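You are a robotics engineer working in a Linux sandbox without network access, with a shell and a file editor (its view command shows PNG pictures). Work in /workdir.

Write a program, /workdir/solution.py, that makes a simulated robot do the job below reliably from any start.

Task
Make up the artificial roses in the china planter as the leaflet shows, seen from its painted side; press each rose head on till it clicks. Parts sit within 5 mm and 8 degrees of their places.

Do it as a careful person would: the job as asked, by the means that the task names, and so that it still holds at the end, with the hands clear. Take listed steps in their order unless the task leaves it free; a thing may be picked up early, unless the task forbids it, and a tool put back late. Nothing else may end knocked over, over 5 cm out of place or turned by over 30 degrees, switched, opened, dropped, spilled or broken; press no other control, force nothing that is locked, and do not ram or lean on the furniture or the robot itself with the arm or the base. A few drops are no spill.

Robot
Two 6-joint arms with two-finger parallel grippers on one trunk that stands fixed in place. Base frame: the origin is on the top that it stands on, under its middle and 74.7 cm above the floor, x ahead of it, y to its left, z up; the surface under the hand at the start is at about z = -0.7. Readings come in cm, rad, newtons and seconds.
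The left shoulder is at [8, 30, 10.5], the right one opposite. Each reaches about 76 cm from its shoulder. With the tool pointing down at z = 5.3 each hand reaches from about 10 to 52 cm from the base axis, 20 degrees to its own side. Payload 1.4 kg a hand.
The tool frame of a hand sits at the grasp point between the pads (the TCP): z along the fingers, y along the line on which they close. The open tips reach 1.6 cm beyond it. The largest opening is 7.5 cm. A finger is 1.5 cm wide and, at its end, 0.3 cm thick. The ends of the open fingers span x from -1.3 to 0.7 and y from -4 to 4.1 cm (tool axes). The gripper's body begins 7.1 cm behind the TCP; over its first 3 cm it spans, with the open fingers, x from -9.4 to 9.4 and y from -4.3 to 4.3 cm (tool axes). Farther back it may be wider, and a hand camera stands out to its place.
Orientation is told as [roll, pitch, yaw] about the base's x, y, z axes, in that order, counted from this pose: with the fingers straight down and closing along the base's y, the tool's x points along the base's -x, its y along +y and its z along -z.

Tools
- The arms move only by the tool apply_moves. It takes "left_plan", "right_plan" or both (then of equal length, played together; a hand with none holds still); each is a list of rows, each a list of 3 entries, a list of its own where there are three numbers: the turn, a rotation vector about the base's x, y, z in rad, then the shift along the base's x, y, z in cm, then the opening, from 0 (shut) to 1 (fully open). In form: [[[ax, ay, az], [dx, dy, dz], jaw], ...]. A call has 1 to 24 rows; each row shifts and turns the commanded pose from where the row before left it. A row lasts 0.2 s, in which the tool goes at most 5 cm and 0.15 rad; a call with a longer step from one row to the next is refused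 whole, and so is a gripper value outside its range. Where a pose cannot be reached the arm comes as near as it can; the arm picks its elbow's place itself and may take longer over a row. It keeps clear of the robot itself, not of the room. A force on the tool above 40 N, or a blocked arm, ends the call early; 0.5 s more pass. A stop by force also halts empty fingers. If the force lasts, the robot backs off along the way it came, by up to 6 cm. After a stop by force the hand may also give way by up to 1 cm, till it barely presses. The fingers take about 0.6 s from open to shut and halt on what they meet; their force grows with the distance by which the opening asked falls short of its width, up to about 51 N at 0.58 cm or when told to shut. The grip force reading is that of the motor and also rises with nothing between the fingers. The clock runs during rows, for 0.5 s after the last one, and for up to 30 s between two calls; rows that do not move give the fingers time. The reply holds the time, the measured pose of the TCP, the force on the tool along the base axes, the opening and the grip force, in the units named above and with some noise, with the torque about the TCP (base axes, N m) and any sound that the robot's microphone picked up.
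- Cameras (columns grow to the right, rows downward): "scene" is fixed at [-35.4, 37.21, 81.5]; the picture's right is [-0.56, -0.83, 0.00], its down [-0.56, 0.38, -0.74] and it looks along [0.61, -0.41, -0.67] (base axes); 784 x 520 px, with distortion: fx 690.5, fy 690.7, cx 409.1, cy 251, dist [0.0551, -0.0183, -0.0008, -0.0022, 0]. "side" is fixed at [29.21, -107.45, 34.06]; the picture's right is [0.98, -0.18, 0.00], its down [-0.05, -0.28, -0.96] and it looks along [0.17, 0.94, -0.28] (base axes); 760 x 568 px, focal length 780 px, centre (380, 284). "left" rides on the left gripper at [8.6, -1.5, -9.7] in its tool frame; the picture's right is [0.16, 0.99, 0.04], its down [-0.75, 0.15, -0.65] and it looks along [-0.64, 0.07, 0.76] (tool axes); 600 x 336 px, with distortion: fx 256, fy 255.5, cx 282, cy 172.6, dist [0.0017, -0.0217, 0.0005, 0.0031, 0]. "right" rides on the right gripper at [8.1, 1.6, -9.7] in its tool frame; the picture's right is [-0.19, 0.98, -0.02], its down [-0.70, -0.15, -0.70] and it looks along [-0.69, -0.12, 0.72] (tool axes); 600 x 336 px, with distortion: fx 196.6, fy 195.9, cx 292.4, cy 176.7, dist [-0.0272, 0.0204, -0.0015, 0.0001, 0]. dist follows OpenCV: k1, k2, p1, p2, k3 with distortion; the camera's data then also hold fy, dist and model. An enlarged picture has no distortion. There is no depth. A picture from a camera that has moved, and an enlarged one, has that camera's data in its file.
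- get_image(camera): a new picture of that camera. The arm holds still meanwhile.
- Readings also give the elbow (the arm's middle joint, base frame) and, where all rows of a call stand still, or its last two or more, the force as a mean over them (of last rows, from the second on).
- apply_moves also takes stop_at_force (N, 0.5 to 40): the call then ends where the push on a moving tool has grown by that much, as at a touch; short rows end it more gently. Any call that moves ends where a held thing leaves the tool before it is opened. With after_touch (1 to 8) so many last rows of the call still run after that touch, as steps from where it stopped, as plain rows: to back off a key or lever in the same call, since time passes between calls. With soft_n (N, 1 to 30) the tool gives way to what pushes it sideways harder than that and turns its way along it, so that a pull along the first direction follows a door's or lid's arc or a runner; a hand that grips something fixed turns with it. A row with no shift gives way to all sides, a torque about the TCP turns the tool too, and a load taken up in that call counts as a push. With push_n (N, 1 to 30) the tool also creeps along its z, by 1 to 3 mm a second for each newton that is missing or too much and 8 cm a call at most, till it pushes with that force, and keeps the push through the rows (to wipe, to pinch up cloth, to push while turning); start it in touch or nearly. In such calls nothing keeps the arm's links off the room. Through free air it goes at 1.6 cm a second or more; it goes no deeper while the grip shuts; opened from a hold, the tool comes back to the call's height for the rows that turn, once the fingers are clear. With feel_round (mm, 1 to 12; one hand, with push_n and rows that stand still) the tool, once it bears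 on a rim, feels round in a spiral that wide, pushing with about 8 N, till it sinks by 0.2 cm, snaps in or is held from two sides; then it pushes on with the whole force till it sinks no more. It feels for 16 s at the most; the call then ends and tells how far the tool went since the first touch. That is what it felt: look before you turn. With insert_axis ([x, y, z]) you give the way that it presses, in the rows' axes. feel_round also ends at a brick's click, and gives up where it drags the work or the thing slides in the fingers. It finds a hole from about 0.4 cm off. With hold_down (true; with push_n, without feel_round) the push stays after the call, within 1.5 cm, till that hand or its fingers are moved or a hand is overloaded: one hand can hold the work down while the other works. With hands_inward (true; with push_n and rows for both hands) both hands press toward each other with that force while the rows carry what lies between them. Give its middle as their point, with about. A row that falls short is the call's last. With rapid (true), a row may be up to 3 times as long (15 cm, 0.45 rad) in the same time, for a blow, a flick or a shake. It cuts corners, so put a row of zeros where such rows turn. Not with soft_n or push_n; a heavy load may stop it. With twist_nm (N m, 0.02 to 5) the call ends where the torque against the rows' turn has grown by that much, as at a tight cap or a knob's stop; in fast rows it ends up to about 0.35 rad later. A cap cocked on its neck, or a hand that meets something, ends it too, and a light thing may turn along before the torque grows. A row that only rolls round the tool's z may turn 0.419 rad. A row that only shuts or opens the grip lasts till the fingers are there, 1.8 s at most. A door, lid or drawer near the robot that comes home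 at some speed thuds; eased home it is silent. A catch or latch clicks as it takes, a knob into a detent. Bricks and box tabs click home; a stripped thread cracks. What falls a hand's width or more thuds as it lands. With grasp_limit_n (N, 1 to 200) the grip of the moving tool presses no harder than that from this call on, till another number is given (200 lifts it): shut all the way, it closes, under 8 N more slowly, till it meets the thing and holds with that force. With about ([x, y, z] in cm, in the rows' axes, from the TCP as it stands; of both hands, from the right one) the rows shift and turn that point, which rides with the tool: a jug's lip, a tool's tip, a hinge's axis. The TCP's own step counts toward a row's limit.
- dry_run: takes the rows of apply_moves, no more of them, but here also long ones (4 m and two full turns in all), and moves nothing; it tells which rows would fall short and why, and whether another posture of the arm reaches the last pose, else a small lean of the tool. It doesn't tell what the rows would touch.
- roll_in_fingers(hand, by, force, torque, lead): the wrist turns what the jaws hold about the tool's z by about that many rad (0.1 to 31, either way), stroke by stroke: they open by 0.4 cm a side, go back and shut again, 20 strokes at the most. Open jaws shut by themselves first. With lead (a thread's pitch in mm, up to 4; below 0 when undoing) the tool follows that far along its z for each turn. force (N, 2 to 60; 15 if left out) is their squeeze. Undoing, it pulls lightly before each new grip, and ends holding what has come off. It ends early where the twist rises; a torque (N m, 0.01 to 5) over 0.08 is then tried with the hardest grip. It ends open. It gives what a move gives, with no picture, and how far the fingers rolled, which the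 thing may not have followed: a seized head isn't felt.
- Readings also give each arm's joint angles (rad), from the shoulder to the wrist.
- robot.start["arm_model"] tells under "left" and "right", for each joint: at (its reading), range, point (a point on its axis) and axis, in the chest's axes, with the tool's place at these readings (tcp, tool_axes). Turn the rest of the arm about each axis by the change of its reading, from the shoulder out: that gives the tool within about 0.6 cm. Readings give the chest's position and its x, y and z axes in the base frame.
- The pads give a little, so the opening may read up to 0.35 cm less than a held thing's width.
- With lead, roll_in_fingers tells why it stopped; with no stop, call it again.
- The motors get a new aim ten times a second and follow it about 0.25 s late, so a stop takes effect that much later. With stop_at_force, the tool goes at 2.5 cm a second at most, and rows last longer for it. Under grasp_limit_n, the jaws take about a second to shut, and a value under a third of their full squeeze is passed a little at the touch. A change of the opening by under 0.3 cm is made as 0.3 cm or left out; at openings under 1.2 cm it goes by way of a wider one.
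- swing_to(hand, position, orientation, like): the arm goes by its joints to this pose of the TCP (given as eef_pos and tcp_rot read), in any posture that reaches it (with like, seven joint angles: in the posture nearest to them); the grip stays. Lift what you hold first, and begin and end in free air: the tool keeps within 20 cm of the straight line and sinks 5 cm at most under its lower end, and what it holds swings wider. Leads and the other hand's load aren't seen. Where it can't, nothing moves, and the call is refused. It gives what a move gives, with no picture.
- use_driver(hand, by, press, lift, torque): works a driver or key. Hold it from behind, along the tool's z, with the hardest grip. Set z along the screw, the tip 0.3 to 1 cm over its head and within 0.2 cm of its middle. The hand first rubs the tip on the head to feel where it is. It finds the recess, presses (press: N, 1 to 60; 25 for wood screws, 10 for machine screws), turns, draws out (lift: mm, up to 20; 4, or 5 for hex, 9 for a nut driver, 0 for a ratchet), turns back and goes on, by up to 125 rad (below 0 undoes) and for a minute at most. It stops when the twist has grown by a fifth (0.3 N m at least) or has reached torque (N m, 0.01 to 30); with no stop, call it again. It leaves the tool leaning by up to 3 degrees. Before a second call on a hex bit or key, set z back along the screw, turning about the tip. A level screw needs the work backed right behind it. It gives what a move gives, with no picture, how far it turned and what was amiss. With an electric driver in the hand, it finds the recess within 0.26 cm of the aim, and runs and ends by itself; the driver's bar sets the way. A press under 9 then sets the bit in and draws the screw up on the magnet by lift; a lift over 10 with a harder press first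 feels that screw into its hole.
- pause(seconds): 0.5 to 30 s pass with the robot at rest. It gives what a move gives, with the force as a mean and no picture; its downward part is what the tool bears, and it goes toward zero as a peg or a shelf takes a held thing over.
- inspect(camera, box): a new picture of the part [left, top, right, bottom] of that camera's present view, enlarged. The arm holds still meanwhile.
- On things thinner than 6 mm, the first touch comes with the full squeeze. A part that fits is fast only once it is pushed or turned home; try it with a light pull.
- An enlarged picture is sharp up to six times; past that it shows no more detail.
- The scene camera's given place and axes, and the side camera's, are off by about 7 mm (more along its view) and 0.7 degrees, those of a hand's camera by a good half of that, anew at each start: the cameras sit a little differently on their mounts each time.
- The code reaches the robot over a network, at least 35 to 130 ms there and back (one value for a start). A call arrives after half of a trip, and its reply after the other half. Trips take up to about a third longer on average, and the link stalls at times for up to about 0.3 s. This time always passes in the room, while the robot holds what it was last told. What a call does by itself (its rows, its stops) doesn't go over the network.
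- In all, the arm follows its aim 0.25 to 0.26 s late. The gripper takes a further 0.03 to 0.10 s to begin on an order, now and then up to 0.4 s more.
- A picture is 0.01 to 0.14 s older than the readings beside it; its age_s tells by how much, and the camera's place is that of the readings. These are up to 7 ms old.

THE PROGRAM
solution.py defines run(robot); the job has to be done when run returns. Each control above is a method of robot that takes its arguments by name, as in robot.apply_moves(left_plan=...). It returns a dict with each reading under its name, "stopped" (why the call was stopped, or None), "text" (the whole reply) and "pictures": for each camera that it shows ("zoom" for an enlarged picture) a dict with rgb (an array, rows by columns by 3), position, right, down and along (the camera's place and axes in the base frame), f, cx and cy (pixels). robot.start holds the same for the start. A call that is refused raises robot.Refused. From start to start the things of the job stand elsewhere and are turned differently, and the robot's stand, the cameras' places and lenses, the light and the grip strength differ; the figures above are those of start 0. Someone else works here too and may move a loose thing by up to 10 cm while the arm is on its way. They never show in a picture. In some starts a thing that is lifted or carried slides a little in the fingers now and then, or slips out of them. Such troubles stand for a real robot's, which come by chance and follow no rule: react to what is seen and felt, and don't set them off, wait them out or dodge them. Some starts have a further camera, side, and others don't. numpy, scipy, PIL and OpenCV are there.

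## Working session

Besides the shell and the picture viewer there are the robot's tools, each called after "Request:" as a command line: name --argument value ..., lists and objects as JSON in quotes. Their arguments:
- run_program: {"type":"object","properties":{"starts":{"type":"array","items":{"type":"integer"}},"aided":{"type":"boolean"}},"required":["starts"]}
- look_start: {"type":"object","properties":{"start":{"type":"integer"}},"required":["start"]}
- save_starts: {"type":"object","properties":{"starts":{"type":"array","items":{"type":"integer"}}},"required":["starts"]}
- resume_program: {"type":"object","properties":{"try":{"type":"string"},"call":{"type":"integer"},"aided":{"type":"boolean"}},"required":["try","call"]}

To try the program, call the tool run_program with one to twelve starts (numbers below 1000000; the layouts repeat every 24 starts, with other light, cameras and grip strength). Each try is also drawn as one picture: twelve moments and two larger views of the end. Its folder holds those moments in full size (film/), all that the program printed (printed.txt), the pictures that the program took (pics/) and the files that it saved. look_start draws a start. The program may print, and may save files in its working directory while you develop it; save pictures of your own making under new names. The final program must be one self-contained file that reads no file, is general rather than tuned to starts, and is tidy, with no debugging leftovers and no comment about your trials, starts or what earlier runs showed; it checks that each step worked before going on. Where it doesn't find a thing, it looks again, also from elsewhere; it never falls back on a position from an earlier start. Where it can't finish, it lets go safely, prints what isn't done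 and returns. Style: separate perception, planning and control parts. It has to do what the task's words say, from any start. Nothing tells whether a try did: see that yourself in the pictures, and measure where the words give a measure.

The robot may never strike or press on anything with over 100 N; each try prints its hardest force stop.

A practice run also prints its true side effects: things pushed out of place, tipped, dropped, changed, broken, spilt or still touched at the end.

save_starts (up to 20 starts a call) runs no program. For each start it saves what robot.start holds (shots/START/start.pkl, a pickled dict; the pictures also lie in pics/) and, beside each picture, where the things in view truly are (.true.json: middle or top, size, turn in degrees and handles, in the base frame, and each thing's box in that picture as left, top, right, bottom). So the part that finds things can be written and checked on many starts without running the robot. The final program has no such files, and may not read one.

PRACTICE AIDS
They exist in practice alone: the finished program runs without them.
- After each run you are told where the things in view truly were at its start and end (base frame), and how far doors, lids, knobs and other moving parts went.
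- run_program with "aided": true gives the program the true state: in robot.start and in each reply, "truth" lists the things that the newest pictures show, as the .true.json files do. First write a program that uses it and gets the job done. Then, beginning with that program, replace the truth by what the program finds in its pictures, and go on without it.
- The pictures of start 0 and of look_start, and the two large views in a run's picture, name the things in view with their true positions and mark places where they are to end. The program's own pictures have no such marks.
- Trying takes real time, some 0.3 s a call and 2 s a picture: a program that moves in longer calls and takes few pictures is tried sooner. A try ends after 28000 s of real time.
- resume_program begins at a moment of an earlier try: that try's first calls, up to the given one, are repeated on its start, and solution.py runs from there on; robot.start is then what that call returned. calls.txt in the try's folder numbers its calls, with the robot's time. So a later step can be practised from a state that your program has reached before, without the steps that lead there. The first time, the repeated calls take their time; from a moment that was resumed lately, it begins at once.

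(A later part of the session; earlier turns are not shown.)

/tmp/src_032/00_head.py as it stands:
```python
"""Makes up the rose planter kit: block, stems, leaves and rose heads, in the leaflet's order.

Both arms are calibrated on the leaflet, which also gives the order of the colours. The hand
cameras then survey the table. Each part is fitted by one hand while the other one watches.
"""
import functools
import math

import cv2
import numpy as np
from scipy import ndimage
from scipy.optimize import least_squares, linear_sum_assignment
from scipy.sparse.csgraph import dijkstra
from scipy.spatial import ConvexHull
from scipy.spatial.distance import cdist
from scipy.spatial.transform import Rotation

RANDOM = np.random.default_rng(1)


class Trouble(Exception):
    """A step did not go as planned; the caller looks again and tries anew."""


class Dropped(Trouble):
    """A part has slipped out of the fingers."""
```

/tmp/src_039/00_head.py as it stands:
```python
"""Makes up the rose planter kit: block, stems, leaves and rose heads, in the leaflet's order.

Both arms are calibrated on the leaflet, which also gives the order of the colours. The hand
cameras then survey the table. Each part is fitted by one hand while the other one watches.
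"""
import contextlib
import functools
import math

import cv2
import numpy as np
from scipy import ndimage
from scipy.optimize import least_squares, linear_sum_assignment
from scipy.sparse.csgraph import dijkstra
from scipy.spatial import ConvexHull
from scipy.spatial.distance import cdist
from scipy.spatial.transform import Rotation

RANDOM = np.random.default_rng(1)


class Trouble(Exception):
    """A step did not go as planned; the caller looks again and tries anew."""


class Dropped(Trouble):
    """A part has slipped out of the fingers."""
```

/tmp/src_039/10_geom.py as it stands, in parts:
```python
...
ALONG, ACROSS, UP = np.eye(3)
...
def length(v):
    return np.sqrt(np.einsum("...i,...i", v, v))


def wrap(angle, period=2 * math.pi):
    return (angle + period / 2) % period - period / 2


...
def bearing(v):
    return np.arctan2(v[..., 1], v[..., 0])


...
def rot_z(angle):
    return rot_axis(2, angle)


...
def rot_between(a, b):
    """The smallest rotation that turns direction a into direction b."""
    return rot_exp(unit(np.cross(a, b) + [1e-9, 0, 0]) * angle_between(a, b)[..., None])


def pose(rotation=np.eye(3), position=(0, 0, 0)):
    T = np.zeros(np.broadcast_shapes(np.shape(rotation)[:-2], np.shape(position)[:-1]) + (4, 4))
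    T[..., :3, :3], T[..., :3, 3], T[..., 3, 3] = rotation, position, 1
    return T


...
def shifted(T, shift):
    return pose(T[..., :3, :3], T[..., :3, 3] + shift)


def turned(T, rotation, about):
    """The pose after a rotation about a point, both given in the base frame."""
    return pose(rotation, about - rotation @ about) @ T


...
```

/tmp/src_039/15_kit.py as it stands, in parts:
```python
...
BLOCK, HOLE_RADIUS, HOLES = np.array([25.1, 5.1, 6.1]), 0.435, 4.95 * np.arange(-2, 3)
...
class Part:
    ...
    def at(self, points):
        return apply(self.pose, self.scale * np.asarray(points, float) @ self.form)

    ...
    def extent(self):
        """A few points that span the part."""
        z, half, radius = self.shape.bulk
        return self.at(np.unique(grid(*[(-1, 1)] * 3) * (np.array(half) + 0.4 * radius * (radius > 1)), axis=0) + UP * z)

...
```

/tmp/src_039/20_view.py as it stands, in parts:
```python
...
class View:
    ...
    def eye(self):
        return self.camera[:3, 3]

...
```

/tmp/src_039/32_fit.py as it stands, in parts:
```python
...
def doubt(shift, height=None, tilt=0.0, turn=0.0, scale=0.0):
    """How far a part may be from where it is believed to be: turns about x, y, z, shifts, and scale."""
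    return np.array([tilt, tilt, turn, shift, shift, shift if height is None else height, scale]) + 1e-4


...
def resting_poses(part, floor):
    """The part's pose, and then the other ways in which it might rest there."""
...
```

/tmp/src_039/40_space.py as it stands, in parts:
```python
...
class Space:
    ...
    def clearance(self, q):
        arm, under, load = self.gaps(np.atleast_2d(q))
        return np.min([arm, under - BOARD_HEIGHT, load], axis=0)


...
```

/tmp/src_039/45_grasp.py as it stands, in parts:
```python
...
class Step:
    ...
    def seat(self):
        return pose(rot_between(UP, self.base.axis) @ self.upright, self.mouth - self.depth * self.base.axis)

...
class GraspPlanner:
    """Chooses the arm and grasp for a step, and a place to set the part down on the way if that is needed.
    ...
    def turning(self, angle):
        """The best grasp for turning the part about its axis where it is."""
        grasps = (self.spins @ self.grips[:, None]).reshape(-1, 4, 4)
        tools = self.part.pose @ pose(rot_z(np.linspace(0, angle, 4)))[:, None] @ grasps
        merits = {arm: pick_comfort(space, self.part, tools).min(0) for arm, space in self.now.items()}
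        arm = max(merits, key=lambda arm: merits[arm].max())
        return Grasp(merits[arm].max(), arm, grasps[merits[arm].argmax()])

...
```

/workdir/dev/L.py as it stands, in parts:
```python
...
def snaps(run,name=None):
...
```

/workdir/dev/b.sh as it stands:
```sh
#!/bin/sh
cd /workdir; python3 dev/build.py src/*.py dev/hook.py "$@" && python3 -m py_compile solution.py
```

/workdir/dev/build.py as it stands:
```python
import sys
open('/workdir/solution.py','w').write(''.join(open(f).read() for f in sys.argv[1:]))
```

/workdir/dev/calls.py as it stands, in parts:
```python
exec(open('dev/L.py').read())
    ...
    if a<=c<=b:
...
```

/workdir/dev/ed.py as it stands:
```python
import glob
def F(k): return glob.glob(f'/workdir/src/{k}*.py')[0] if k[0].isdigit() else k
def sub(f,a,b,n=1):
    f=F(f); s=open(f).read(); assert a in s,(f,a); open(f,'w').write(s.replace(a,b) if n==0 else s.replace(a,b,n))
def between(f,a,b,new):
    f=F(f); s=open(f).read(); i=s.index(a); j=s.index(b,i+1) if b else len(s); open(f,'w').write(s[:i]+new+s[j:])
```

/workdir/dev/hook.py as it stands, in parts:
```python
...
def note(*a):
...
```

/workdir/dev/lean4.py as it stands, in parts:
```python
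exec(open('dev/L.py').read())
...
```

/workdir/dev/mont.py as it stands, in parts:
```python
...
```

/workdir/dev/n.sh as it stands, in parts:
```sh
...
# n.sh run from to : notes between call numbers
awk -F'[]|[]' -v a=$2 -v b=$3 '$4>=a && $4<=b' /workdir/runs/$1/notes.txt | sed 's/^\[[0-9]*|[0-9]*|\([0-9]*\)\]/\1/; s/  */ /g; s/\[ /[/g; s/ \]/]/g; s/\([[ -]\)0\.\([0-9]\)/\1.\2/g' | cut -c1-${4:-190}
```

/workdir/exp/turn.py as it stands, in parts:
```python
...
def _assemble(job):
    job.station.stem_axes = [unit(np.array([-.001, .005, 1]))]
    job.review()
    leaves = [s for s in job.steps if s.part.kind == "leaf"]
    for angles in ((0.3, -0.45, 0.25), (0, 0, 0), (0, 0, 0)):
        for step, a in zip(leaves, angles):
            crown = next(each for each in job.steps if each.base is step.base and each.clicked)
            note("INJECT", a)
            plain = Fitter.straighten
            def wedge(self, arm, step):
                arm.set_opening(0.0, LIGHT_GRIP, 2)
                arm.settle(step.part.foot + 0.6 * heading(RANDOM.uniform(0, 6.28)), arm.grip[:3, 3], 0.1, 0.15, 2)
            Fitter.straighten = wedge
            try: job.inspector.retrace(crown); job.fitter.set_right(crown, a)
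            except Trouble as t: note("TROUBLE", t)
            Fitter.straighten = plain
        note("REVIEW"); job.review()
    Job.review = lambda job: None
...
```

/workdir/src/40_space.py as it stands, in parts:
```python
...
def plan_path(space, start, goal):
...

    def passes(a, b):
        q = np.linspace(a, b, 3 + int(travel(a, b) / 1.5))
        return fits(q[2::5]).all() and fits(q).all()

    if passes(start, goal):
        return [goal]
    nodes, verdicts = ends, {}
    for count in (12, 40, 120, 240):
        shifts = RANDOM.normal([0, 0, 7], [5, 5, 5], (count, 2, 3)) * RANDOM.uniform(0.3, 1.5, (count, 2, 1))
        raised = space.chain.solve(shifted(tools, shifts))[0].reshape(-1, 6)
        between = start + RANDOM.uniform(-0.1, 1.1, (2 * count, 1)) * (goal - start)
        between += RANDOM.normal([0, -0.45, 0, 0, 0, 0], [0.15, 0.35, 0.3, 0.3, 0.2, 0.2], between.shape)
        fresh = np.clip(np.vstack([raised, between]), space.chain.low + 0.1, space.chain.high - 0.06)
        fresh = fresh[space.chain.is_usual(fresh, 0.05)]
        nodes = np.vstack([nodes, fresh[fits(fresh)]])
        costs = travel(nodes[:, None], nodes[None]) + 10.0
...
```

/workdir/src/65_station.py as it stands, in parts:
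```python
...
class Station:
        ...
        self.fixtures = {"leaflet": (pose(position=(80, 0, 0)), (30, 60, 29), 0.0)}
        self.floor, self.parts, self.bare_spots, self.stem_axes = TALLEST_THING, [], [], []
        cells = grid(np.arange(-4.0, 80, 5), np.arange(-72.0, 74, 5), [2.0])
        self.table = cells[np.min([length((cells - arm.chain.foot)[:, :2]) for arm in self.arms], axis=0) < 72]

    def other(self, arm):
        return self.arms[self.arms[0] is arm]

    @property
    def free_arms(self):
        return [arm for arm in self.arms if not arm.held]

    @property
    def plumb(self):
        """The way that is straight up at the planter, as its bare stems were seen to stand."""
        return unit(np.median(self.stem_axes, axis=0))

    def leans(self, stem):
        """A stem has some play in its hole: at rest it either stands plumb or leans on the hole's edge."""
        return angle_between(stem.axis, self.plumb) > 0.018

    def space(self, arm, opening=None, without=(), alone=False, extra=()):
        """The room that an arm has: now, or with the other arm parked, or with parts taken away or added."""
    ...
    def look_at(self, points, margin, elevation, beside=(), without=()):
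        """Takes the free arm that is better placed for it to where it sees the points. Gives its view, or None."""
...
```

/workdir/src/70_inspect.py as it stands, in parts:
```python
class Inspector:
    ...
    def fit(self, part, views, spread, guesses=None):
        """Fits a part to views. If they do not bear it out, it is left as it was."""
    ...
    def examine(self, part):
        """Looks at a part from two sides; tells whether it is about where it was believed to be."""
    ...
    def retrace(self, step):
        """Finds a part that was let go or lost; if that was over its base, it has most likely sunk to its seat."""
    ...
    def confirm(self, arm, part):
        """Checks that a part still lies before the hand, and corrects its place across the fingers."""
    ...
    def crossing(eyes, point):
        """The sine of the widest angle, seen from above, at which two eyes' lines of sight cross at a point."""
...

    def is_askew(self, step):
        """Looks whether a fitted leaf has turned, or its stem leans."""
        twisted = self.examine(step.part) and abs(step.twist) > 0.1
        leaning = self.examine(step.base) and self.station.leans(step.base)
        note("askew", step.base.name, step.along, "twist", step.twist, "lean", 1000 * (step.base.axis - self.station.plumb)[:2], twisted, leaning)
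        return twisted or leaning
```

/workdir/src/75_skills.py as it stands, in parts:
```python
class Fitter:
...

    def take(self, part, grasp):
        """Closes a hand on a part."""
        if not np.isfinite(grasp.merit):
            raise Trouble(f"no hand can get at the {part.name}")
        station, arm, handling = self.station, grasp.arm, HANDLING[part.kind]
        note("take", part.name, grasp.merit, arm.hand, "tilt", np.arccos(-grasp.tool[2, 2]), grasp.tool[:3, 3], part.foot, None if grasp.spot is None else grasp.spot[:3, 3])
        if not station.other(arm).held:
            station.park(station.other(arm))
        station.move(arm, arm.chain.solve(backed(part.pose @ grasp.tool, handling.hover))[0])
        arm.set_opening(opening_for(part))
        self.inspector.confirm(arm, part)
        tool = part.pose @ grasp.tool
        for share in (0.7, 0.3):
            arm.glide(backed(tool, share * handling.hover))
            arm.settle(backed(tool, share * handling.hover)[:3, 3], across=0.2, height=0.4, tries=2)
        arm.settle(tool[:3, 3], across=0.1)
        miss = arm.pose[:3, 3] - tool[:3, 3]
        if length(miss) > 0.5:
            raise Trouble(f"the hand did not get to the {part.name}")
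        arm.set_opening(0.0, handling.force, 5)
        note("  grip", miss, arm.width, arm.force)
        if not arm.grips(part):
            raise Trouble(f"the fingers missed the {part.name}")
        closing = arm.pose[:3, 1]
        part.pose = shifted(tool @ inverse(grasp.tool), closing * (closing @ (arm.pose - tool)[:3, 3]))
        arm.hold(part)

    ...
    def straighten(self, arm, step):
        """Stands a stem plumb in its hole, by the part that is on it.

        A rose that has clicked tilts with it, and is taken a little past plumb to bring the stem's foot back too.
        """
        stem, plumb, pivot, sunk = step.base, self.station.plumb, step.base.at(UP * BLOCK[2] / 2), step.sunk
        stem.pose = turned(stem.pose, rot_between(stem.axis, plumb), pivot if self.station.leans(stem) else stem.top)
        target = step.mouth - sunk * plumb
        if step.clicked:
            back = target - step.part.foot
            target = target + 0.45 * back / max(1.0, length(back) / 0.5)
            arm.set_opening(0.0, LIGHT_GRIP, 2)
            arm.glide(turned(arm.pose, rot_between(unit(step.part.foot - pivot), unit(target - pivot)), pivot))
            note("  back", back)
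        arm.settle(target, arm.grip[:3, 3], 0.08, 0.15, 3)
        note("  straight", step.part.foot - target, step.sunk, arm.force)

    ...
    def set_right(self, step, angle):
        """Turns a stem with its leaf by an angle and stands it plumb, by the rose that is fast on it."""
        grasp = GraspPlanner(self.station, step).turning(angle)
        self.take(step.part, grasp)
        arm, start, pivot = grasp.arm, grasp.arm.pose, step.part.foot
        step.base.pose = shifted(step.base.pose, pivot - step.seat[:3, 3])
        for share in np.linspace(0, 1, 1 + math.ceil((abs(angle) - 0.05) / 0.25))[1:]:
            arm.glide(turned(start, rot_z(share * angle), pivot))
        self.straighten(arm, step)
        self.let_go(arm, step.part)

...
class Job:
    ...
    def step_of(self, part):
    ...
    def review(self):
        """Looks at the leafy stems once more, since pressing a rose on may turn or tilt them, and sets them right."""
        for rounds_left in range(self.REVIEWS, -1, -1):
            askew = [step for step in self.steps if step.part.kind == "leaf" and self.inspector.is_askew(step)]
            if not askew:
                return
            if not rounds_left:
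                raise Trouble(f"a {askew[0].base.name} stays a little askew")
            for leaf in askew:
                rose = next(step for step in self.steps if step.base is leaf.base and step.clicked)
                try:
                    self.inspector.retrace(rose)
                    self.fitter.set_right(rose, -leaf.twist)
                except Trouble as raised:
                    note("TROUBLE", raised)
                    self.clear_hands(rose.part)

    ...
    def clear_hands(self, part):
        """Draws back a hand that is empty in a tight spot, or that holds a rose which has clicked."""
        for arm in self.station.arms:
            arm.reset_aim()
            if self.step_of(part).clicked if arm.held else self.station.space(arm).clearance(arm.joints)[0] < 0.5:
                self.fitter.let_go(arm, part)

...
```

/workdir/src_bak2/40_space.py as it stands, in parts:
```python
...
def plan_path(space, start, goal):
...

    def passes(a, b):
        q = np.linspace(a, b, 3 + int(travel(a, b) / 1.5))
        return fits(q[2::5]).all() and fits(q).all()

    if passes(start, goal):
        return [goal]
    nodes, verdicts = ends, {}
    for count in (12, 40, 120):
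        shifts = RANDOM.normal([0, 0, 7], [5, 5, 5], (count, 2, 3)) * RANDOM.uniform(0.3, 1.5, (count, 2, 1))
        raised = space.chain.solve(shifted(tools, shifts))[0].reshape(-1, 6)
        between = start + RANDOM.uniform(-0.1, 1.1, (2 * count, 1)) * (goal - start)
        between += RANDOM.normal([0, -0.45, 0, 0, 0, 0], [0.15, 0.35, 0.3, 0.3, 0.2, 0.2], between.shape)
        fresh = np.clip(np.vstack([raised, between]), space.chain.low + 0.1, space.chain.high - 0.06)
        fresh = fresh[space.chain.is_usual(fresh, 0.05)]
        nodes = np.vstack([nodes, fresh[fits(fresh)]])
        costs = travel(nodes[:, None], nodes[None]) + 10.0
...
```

```bash
cd /workdir && grep -n "ALONG" src/10_geom.py src/00_head.py | head -3; python3 - <<'E'
exec(open('/workdir/dev/ed.py').read())
between('70','''    def is_askew(''',None,'''    def is_askew(self, step):
        """Looks slantwise into the finished row from two sides, to see if a leaf has turned or its stem leans."""
        station, leaf, stem, views = self.station, step.part, step.base, []
        points = np.vstack([np.linspace(stem.at((BLOCK[2] + 0.5) * UP), stem.top - 1.5 * UP, 8), leaf.extent()])
        beside = list(step.planter.at(99 * np.eye(3)[:2]))
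        for elevation in ((0.05, 0.45), (0.05, 0.45), (0.0, 0.8)):
            view = station.look_at(points, 1.5, elevation, beside, [stem, leaf]) if len(views) < 2 else None
            if view:
                views, beside[1] = views + [view], view.eye
        stem.pose = turned(stem.pose, rot_between(stem.axis, station.plumb), step.pivot)
        self.fit(stem, views, doubt(0.25, 0.0, 0.022))
        leaf.pose = step.seat @ pose(rot_z(step.twist))
        self.fit(leaf, views, doubt(0.1, 0.25, 0.04, 0.15))
        note("askew", step.base.name, step.along, "twist", step.twist, "lean", np.round(1000 * (step.base.axis - self.station.plumb)[:2]), self.crossing([v.eye for v in views], stem.top))
        return abs(step.twist) > 0.1 or station.leans(stem)
''')
sub('45','''    @property
    def upright(self):''','''    @property
    def pivot(self):
        """The point about which a stem that is the base rocks in its hole."""
        return self.base.at(UP * BLOCK[2] / 2)

    @property
    def upright(self):''')
sub('75','step.base.at(UP * BLOCK[2] / 2), step.sunk','step.pivot, step.sunk')
sub('75','0.45 * back / max(1.0, length(back) / 0.5)','0.35 * back / max(1.0, length(back) / 0.5)')
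sub('75','''                    self.inspector.retrace(rose)
''','')
sub('75','''        grasp = GraspPlanner(self.station, step).turning(angle)
        self.take(step.part, grasp)
        arm, start, pivot = grasp.arm, grasp.arm.pose, step.part.foot
        step.base.pose = shifted(step.base.pose, pivot - step.seat[:3, 3])
''','''        step.part.pose = step.seat
        grasp = GraspPlanner(self.station, step).turning(angle)
        self.take(step.part, grasp, look=False)
        arm, start, pivot = grasp.arm, grasp.arm.pose, step.part.foot
''')
sub('75','''    def take(self, part, grasp):
        """Closes a hand on a part."""''','''    def take(self, part, grasp, look=True):
        """Closes a hand on a part, as a rule after a last look at it."""''')
sub('75','''        self.inspector.confirm(arm, part)
''','''        if look:
            self.inspector.confirm(arm, part)
''')
E
sed -i 's/job.inspector.retrace(crown); //; s/0.6 \* heading/0.7 * heading/' exp/turn.py; dev/b.sh exp/turn.py
```

```text
src/10_geom.py:7:ALONG, ACROSS, UP = np.eye(3)
```

Request:
resume_program --try "033_start137" --call 1041 --aided true

```text
start 137: the program ran to its end; ended at 2272 s after 409 calls; force stops 0; side effects: none; picture: runs/041_start137/film.png
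truly, at the start (base frame, cm): china planter middle [45.3, -18.5, 2.8], turned -99.0 degrees; stem block middle [23.4, -16.0, 3.1], turned 115.0 degrees; short flower stem middle [45.6, 16.0, 6.7], turned -96.0 degrees; medium flower stem middle [44.2, 2.5, 8.5], turned -96.0 degrees; leaf pair middle [60.7, 11.2, 0.7], turned 3.0 degrees; long flower stem middle [45.8, 20.5, 10.4], turned -96.0 degrees; leaf pair middle [39.7, 29.3, 0.7], turned 111.0 degrees; medium flower stem middle [45.1, 11.5, 8.5], turned -96.0 degrees; leaf pair middle [29.6, 3.7, 1.8], turned -89.0 degrees; short flower stem middle [44.6, 7.0, 6.7], turned -96.0 degrees; blue rose head middle [13.3, -51.4, 1.6], turned 108.0 degrees; pink rose head middle [33.3, -45.2, 2.7], turned 116.0 degrees; white rose head middle [19.0, -35.9, 1.6], turned -111.0 degrees; yellow rose head middle [29.4, -33.2, 1.6], turned 29.0 degrees; red rose head middle [33.6, -60.1, 2.7], turned -65.0 degrees; rose planter leaflet middle [62.7, -20.7, 13.3], turned -95.0 degrees
truly, at the end (base frame, cm): china planter middle [45.3, -18.5, 2.8], turned -99.0 degrees; stem block middle [45.4, -18.6, 4.1], turned 81.0 degrees; short flower stem middle [47.0, -8.0, 7.1], turned -144.0 degrees; medium flower stem middle [44.6, -23.9, 9.0], turned -139.0 degrees; leaf pair middle [45.4, -18.5, 15.8], turned -100.0 degrees; long flower stem middle [45.4, -18.6, 10.8], turned -143.0 degrees; leaf pair middle [44.6, -23.9, 12.1], turned -176.0 degrees; medium flower stem middle [46.2, -13.3, 9.0], turned -125.0 degrees; leaf pair middle [46.2, -13.3, 12.1], turned -98.0 degrees; short flower stem middle [43.6, -29.3, 7.1], turned -84.0 degrees; blue rose head middle [47.0, -8.0, 14.3], turned -125.0 degrees; pink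 rose head middle [46.2, -13.3, 17.9], turned -177.0 degrees; white rose head middle [45.4, -18.5, 21.6], turned 3.0 degrees; yellow rose head middle [44.6, -23.9, 17.9], turned -19.0 degrees; red rose head middle [43.6, -29.4, 14.3], turned 15.0 degrees
gave up a medium stem stays a little askew
```

```bash
cd /workdir && python3 dev/ask.py 041; python3 dev/lean4.py 041
```

```text
runs/041_start137
4 medium stem -4.95 twist -0.0 lean [-2. -3.] 0.93 | true tilt 0 rose [ 1. -1.] yaw 0
8 medium stem 4.95 twist 0.0 lean [-2. -4.] 0.92 | true tilt 0 rose [ 0. -0.] yaw 0
12 long stem 0.0 twist -0.01 lean [-27. 28.] 0.89 | true tilt 2 rose [-2.  5.] yaw 0
23  back [ 0.55 -0.32 0.01]
33 medium stem -4.95 twist -0.04 lean [-8. -1.] 0.95 | true tilt 0 rose [ 1. -1.] yaw 0
37 medium stem 4.95 twist 0.03 lean [6. 3.] 0.85 | true tilt 0 rose [ 0. -0.] yaw 0
41 long stem 0.0 twist -0.0 lean [1. 1.] 0.88 | true tilt 0 rose [-0. -2.] yaw 0
41 INJECT 0.3
56 INJECT -0.45
75 INJECT 0.25
91 REVIEW
95 medium stem -4.95 twist 0.22 lean [-5. 0.] 0.87 | true tilt 0 rose [1. 0.] yaw 12
99 medium stem 4.95 twist 0.03 lean [ -6. -24.] 0.91 | true tilt 1 rose [-1. -4.] yaw 69
103 long stem 0.0 twist 0.28 lean [12. 5.] 0.9 | true tilt 0 rose [2. 0.] yaw 15
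118  back [-0.05 -0.14 0. ]
132  back [0.07 0.28 0. ]
152  back [-0. -0.17 0. ]
161 medium stem -4.95 twist 0.01 lean [-7. -1.] 0.9 | true tilt 0 rose [-0. -1.] yaw 0
165 medium stem 4.95 twist -0.0 lean [-5. -3.] 0.95 | true tilt 0 rose [ 0. -2.] yaw 69
169 long stem 0.0 twist -0.02 lean [-4. -1.] 0.93 | true tilt 0 rose [-1.  0.] yaw 0
169 INJECT 0
183 INJECT 0
197 INJECT 0
213 REVIEW
217 medium stem -4.95 twist 0.01 lean [-7. -0.] 0.95 | true tilt 0 rose [ 1. -1.] yaw 1
221 medium stem 4.95 twist 0.27 lean [ 7. -1.] 0.94 | true tilt 0 rose [ 0. -2.] yaw 70
225 long stem 0.0 twist -0.03 lean [-20. -22.] 0.89 | true tilt 2 rose [-3. -5.] yaw -1
237  back [ 0.05 -0.09 0. ]
250  back [0.3 0.33 0.01]
257 medium stem -4.95 twist -0.02 lean [-5. -4.] 0.87 | true tilt 0 rose [ 1. -1.] yaw 1
261 medium stem 4.95 twist 0.81 lean [-1. -4.] 0.94 | true tilt 0 rose [ 0. -0.] yaw 55
265 long stem 0.0 twist -0.01 lean [-6. -6.] 0.86 | true tilt 0 rose [-0. -2.] yaw -1
279  back [ 0.02 -0.03 0. ]
286 medium stem -4.95 twist -0.0 lean [-4. -2.] 0.9 | true tilt 0 rose [ 1. -1.] yaw 1
291 medium stem 4.95 twist 0.81 lean [-5. -4.] 0.87 | true tilt 0 rose [ 0. -0.] yaw 8
295 long stem 0.0 twist -0.0 lean [-3. -3.] 0.87 | true tilt 0 rose [-0. -1.] yaw -1
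309  back [ 0.02 -0.01 0. ]
316 medium stem -4.95 twist -0.01 lean [-3. -3.] 0.91 | true tilt 0 rose [ 1. -1.] yaw 1
320 medium stem 4.95 twist 0.81 lean [-4. -6.] 0.88 | true tilt 0 rose [-1. -2.] yaw -38
324 long stem 0.0 twist -0.02 lean [-2. -3.] 0.9 | true tilt 0 rose [-0. -1.] yaw -1
338  back [-0.05 -0.02 -0. ]
345 medium stem -4.95 twist -0.01 lean [-4. -3.] 0.92 | true tilt 0 rose [ 1. -1.] yaw 1
349 medium stem 4.95 twist 0.81 lean [-2. -5.] 0.94 | true tilt 0 rose [-1. -2.] yaw -78
353 long stem 0.0 twist -0.04 lean [ 1. -2.] 0.87 | true tilt 0 rose [-0. -1.] yaw -1
366  back [-0.06 -0.02 -0. ]
373 medium stem -4.95 twist -0.01 lean [-3. -4.] 0.85 | true tilt 0 rose [ 1. -1.] yaw 1
377 medium stem 4.95 twist 1.35 lean [ 2. -3.] 0.88 | true tilt 0 rose [ 1. -1.] yaw -78
381 long stem 0.0 twist -0.03 lean [25. 9.] 0.88 | true tilt 2 rose [5. 1.] yaw -1
381 TROUBLE no hand can get at the yellow rose
391  back [-0.43 -0.07 0.01]
400 medium stem -4.95 twist -0.02 lean [-3. -4.] 0.93 | true tilt 0 rose [ 1. -1.] yaw 1
404 medium stem 4.95 twist -1.35 lean [ 2. -2.] 0.87 | true tilt 0 rose [ 1. -1.] yaw -77
408 long stem 0.0 twist -0.01 lean [-3. 0.] 0.86 | true tilt 0 rose [1. 0.] yaw -1
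runs/041_start137
67 3 4,-3 5,-3 3,-3 3,-3 0,-5 -1,-6 O-4,-4 O-4,-4 O-4,-4t2
130 3 1,-1 1,-1 2,3 O1,-2 O0,-1 O0,-1t0
191 3 -1,1 -1,1 3,1 3,-0 O1,-2 O1,-2 O1,-2t0
234 3 0,-1 0,-1 0,-1 0,-0 0,-1 O0,-1 O0,-1 O0,-1t0
248 2 -3,-4 -3,-4 1,0 O0,-2 O0,-2 O0,-2t0
273 3 0,-0 1,-1 1,-1 1,-0 0,-0 0,-0 0,-0 O0,-0 O0,-0 O0,-0t0
303 3 -2,-0 0,-1 -1,-1 -1,-0 -1,-0 -2,-0 -1,-0 O-1,-2 O-1,-2 O-1,-2t0
332 3 -1,-2 0,-3 0,-2 0,-2 0,-1 0,-1 0,-1 O-1,-2 O-1,-2 O-1,-2t0
360 3 0,-2 1,-2 1,-3 1,-3 1,-1 1,-1 0,-1 O1,-1 O1,-1 O1,-1t0
389 2 5,0 5,1 0,0 -1,0 -1,0 O0,-1 O1,0 O1,0t0
```

```bash
cd /workdir && grep "leaf" runs/041_start137/notes.txt | sed 's/^\[[0-9]*|[0-9]*|//; s/  */ /g; s/0\././g' | cut -c1-110 | paste - - | cut -c1-170 | head -34; python3 dev/calls.py 041_start137 56 99 "leaf pair" | grep apply | sed 's/array//; s/  */ /g' | cut -c1-230 | awk 'NR%2==1'
```

```text
4] place leaf 1.37 [.92 .85] .8 [ 45.89 -13.43 11.38] [-.01 -.01 1. ]	8] place leaf 1.42 [.82 .89] .72 [ 43.99 -24.17 11.44] [-. .01 1. ]
12] place leaf 1.29 [.79 .75] .72 [ 44.96 -18.4 15.08] [-.03 .03 1. ]	33] place leaf 1.02 [.84 .78] .64 [ 45.88 -13.62 11.2 ] [-.01 . 1. ]
37] place leaf 1.39 [.85 .67] .75 [ 44.57 -23.89 11.22] [-.01 . 1. ]	41] place leaf 1.29 [.85 .72] .69 [ 45.04 -18.85 14.87] [-. -.02 1. ]
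95] place leaf 1.24 [.91 .87] .78 [ 45.79 -13.3 11.34] [. . 1.]	99] place leaf .92 [.57 .52] .64 [ 43.89 -24.3 11.08] [ .11 -.02 .99]
103] place leaf 1.08 [.82 .75] .7 [ 45.04 -18.65 14.95] [.01 .01 1. ]	161] place leaf 1.34 [.85 .82] .72 [ 45.67 -13.54 11.4 ] [-.01 -.01 1. ]
165] place leaf 1.03 [.77 .74] .58 [ 43.85 -24.29 11.48] [ .06 -.02 1. ]	169] place leaf 1.2 [.79 .82] .69 [ 44.79 -18.85 15.07] [-.02 .01 1. ]
217] place leaf .86 [.88 .49] .61 [ 45.84 -13.57 11.37] [ .01 -.02 1. ]	221] place leaf .74 [.64 .68] .64 [ 44.19 -24.15 11.29] [.1 .02 1. ]
225] place leaf 1.16 [.72 .72] .7 [ 44.89 -18.94 15.05] [-.02 -.01 1. ]	257] place leaf 1.45 [.91 .75] .77 [ 46.06 -13.38 11.37] [-.01 . 1. ]
261] place leaf .85 [.74 .86] .61 [ 44.24 -23.98 11.34] [ .03 -. 1. ]	265] place leaf 1.37 [.71 .7 ] .76 [ 45.15 -18.81 15.07] [-.01 -.01 1. ]
286] place leaf 1.39 [.81 .86] .73 [ 45.94 -13.44 11.32] [-.01 .01 1. ]	291] place leaf .93 [.8 .67] .42 [ 44.19 -23.98 11.41] [ . -. 1.]
295] place leaf 1.35 [.69 .72] .76 [ 45.17 -18.84 15.03] [-. -.01 1. ]	316] place leaf 1.43 [.91 .88] .77 [ 45.93 -13.41 11.38] [-.02 -. 1. ]
320] place leaf .59 [.59 .69] .22 [ 44.15 -24.13 11.38] [ .02 -.01 1. ]	324] place leaf 1.33 [.75 .79] .78 [ 45.06 -18.76 15.05] [-. .01 1. ]
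345] place leaf 1.46 [.94 .81] .76 [ 45.98 -13.52 11.34] [-.01 .01 1. ]	349] place leaf .67 [.6 .7] .36 [ 44.22 -24.16 11.38] [-.03 -.02 1. ]
353] place leaf 1.41 [.79 .78] .78 [ 45.11 -18.84 15.07] [. .01 1. ]	373] place leaf 1.44 [.88 .9 ] .81 [ 45.88 -13.44 11.35] [. .01 1. ]
377] place leaf .91 [.78 .65] .81 [ 44.3 -24.08 11.43] [.02 .04 1. ]	381] place leaf 1.4 [.73 .79] .81 [ 45.42 -18.64 15.06] [.02 .02 1. ]
400] place leaf 1.35 [.88 .87] .74 [ 45.98 -13.46 11.34] [-.01 .01 1. ]	404] place leaf 1.41 [.8 .91] .86 [ 44.28 -24.06 11.46] [.01 . 1. ]
408] place leaf 1.37 [.72 .76] .8 [ 45.27 -18.81 15.03] [-.01 -.01 1. ]	
56 1607.0 apply l (6, ([-0.71, 1.65, 0.18]), 0.8) [43.11, -11.73, 22.44] 6.0 0.1 [0.9, -0.7, 0.4] [([45.3, -18.6, 15.8], -99.0, 0), ([44.4, -23.8, 12.1], -99.0, 0), ([46.1, -13.2, 12.1], -87.0, 0)]
58 1613.7 apply l (1, ([0., 0., 0.]), 0.8) [17.83, 48.96, 36.17] 6.0 0.1 [-0.4, 0.3, -1.4] [([45.3, -18.6, 15.8], -99.0, 0), ([44.4, -23.8, 12.1], -99.0, 0), ([46.1, -13.2, 12.1], -87.0, 0)]
60 1620.0 apply r (3, ([0., 0., 0.]), 0.87) [43.69, -27.48, 19.79] 6.57 0.1 [0.1, 0.4, 0.6] [([45.3, -18.6, 15.8], -99.0, 0), ([44.4, -23.8, 12.1], -99.0, 0), ([46.1, -13.2, 12.1], -87.0, 0)]
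62 1623.6 apply r (6, ([ 0.73, 1.43, -0.77]), 0.87) [45.08, -24.71, 18.06] 6.57 0.1 [1.1, -1.1, 1.2] [([45.3, -18.6, 15.8], -99.0, 0), ([44.4, -23.8, 12.1], -99.0, 0), ([46.1, -13.2, 12.1], -87.0, 0)]
64 1626.1 apply r (4, ([ 0.48, 1.32, -1.18]), 0.87) [45.46, -23.47, 17.37] 6.57 0.0 [1.0, -1.3, 1.0] [([45.3, -18.6, 15.8], -99.0, 0), ([44.4, -23.8, 12.1], -99.0, 0), ([46.1, -13.2, 12.1], -87.0, 0)]
66 1627.8 apply r (1, ([ 0.35, 0.25, -0.16]), 0.87) [45.46, -23.5, 17.54] 6.57 0.0 [-1.0, 0.3, -0.7] [([45.3, -18.6, 15.8], -99.0, 0), ([44.4, -23.8, 12.1], -99.0, 0), ([46.1, -13.2, 12.1], -87.0, 0)]
68 1633.0 apply r (11, ([-0.17, -0.06, -0.21]), 0.0) [45.85, -23.62, 17.45] 5.05 16.1 [1.9, -1.2, 1.2] [([45.3, -18.6, 15.8], -99.0, 0), ([44.7, -24.0, 12.1], -112.0, 2), ([46.1, -13.2, 12.1], -87.0, 0)]
70 1636.5 apply r (2, ([0., 0., 0.]), 0.0) [45.8, -23.78, 17.29] 5.09 6.3 [-0.5, -0.5, 0.6] [([45.3, -18.6, 15.8], -99.0, 0), ([44.7, -24.0, 12.1], -125.0, 1), ([46.1, -13.2, 12.1], -87.0, 0)]
72 1638.6 apply r (2, ([-0.22, -0.02, -0.63]), 0.0) [45.35, -24.24, 17.45] 5.09 5.9 [1.7, 0.3, -0.5] [([45.3, -18.6, 15.8], -99.0, 0), ([44.3, -24.1, 12.2], -125.0, 2), ([46.1, -13.2, 12.1], -87.0, 0)]
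74 1641.9 apply r (5, ([-1.36, -0.79, 0.7 ]), 0.8) [43.97, -25.08, 17.91] 6.0 0.1 [1.3, -0.5, -1.2] [([45.3, -18.6, 15.8], -99.0, 0), ([44.2, -24.1, 12.1], -30.0, 2), ([46.1, -13.2, 12.1], -87.0, 0)]
76 1647.5 apply r (16, ([-26.99, -19.36, 14.26]), 0.8) [15.86, -45.97, 33.28] 6.0 0.0 [0.7, -0.3, -1.5] [([45.3, -18.6, 15.8], -99.0, 0), ([44.2, -24.1, 12.1], -30.0, 2), ([46.1, -13.2, 12.1], -87.0, 0)]
78 1654.4 apply l (3, ([0., 0., 0.]), 0.87) [41.93, -15.32, 27.47] 6.57 0.1 [-1.3, 0.8, -0.1] [([45.3, -18.6, 15.8], -99.0, 0), ([44.2, -24.1, 12.1], -30.0, 2), ([46.1, -13.2, 12.1], -87.0, 0)]
80 1657.7 apply l (5, ([ 0.61, -1.44, -0.86]), 0.87) [42.87, -18.52, 26.77] 6.57 0.1 [-1.9, 1.0, -1.4] [([45.3, -18.6, 15.8], -99.0, 0), ([44.2, -24.1, 12.1], -30.0, 2), ([46.1, -13.2, 12.1], -87.0, 0)]
82 1660.0 apply l (3, ([ 0.06, -1.48, 0.11]), 0.87) [43.24, -19.68, 26.16] 6.57 0.0 [-0.7, 2.1, -1.5] [([45.3, -18.6, 15.8], -99.0, 0), ([44.2, -24.1, 12.1], -30.0, 2), ([46.1, -13.2, 12.1], -87.0, 0)]
84 1663.8 apply l (5, ([0., 0., 0.]), 0.0) [43.58, -19.65, 25.51] 4.94 20.3 [-0.7, 0.1, 1.2] [([45.3, -18.6, 15.7], -99.0, 0), ([44.2, -24.1, 12.1], -30.0, 2), ([46.1, -13.2, 12.1], -87.0, 0)]
86 1667.8 apply l (2, ([0., 0., 0.]), 0.0) [43.38, -19.91, 25.83] 4.98 7.3 [1.5, -2.4, 0.0] [([45.5, -18.7, 15.7], -85.0, 0), ([44.3, -24.1, 12.1], -30.0, 2), ([46.1, -13.2, 12.1], -87.0, 0)]
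88 1670.6 apply l (2, ([0.14, 0.07, 0.64]), 0.0) [43.97, -19.85, 25.68] 4.98 5.2 [-2.3, 2.5, -1.6] [([45.7, -18.8, 15.7], -84.0, 2), ([44.4, -24.1, 12.1], -30.0, 1), ([46.2, -13.3, 12.1], -87.0, 0)]
90 1673.8 apply l (6, ([-1.54, 1.36, 1.33]), 0.8) [42.98, -18.6, 25.38] 5.97 0.1 [1.4, -2.5, 0.1] [([45.4, -18.6, 15.8], -84.0, 0), ([44.4, -24.1, 12.1], -30.0, 1), ([46.1, -13.2, 12.1], -87.0, 0)]
92 1678.7 apply l (11, ([-3.57, 8.47, -7.02]), 0.0) [38.24, -8.52, 20.86] 1.98 0.1 [1.2, 0.7, 0.0] [([45.4, -18.6, 15.8], -84.0, 0), ([44.4, -24.1, 12.1], -30.0, 1), ([46.1, -13.2, 12.1], -87.0, 0)]
96 1687.4 apply l (16, ([ 2.05, -7.97, 1.74]), 0.0) [35.64, -22.99, 22.78] 0.0 16.3 [-0.9, -0.5, 1.2] [([45.4, -18.6, 15.8], -84.0, 0), ([44.4, -24.1, 12.1], -30.0, 1), ([46.1, -13.2, 12.1], -87.0, 0)]
```

```bash
cd /workdir && cat > /tmp/t.py <<'E'
exec(open('dev/L.py').read())
out=[]
def note(*a): out.append(a)
for c,n,get in snaps('041_start137','fit'):
    I,part,views,spread=get()
    if part.kind!='leaf': continue
    b=bearing(part.pose[:3,0]); out.clear()
    ok=I.fit(part,views,spread,resting_poses(part,I.station.floor))
    s=np.sort(out[0][2])[::-1]
    print(c,ok,'twist',round(np.degrees(wrap(bearing(part.pose[:3,0])-bearing(I.station.parts[0].pose[:3,0])-math.pi/2,math.pi))),out[0][2],'share %.2f'%out[1][4])
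E
python3 /tmp/t.py | sed 's/ 0\./ ./g'
```

```text
4 True twist 0 [1.37 1.27 .99 .9  .75 .89 1.18 1.31] share .80
8 True twist 0 [1.42 1.34 .87 .68 .73 .94 1.01 1.29] share .72
12 True twist -1 [1.29 1.19 .82 .75 .84 .85 .9  1.22] share .72
33 True twist -2 [1.02 .86 .73 .64 .68 .68 .88 .98] share .64
37 True twist 2 [1.39 1.29 .92 .74 .55 .54 .78 1.32] share .75
41 True twist 0 [1.28 1.2  .85 .77 .75 .74 .99 1.23] share .69
95 True twist 12 [1.24 1.23 1.15 .86 .66 .64 .57 1.09] share .78
99 True twist 53 [0.93 1.02 1.07 1.07 1.04 .69 .65 .85] share .64
103 True twist 17 [1.08 1.13 1.04 .79 .57 .61 .53 .88] share .71
161 True twist 0 [1.34 1.21 .88 .72 .85 .86 1.25 1.34] share .73
165 True twist 69 [1.03 1.03 1.26 1.3  1.24 1.1  .94 1.02] share .61
169 True twist -1 [1.2  1.   .8  .82 .95 1.01 1.19 1.25] share .69
217 True twist 0 [0.88 .75 .73 .57 .68 .71 .73 .84] share .62
221 True twist 53 [0.8  .86 1.09 1.05 1.   .72 .64 .78] share .55
225 True twist -2 [1.16 1.06 .64 .65 .57 .61 .91 1.09] share .70
257 True twist -1 [1.45 1.33 .73 .47 .57 .79 1.23 1.37] share .77
261 True twist 55 [0.87 1.18 1.2  1.14 .75 .64 .64 .78] share .69
265 True twist -1 [1.37 1.28 .96 .91 .73 .73 .95 1.06] share .77
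286 True twist 0 [1.39 1.29 .97 .86 .77 .93 1.01 1.28] share .72
291 True twist 7 [0.93 .8  .82 .84 .99 1.03 1.37 1.33] share .74
295 True twist 0 [1.36 1.26 .89 .76 .51 .57 .88 1.27] share .76
316 True twist 0 [1.42 1.33 1.18 .48 .48 .66 1.13 1.34] share .77
320 True twist -39 [0.59 .61 .98 1.16 1.23 1.19 .93 .53] share .72
324 True twist -1 [1.33 1.21 1.03 .82 .71 .82 .92 1.23] share .78
345 True twist -1 [1.45 1.36 .76 .53 .55 .78 1.19 1.39] share .76
349 True twist -74 [0.69 1.07 1.22 1.23 1.03 1.01 .89 .7 ] share .57
353 True twist -2 [1.42 1.3  .75 .55 .49 .76 1.   1.32] share .78
373 True twist 0 [1.44 1.34 1.11 .76 .8  .82 1.02 1.35] share .81
377 True twist -80 [0.94 1.27 1.35 1.35 1.21 .95 .79 .76] share .68
381 True twist -2 [1.39 1.27 .97 .8  .82 .92 .96 1.31] share .81
400 True twist -1 [1.35 1.25 .77 .73 .72 .99 1.06 1.24] share .74
404 True twist -77 [1.38 1.46 1.41 1.24 .69 .62 .71 1.02] share .87
408 True twist -1 [1.37 1.26 .95 .83 .61 .53 .9  1.3 ] share .80
```

```bash
cd /workdir && python3 - <<'E'
exec(open('/workdir/dev/ed.py').read())
sub('70','''        leaf.pose = step.seat @ pose(rot_z(step.twist))
        self.fit(leaf, views, doubt(0.1, 0.25, 0.04, 0.15))
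''','''        leaf.pose = step.seat
        if not self.fit(leaf, views, doubt(0.1, 0.25, 0.04, 0.15), resting_poses(leaf, station.floor)):
            self.examine(leaf)
''')
sub('70','''list(step.planter.at(99 * np.eye(3)[:2]))''','''[step.planter.at(99 * ALONG), step.planter.at(99 * ACROSS)]''')
sub('75','''            if self.step_of(part).clicked if arm.held else self.station.space(arm).clearance(arm.joints)[0] < 0.5:
''','''            wedged = not arm.held and self.station.space(arm).clearance(arm.joints)[0] < 0.5
            if wedged or (arm.held and self.step_of(part).clicked):
''')
sub('40','(12, 40, 120, 240)','(12, 40, 120)')
E
dev/b.sh
```

```text
(no output)
```

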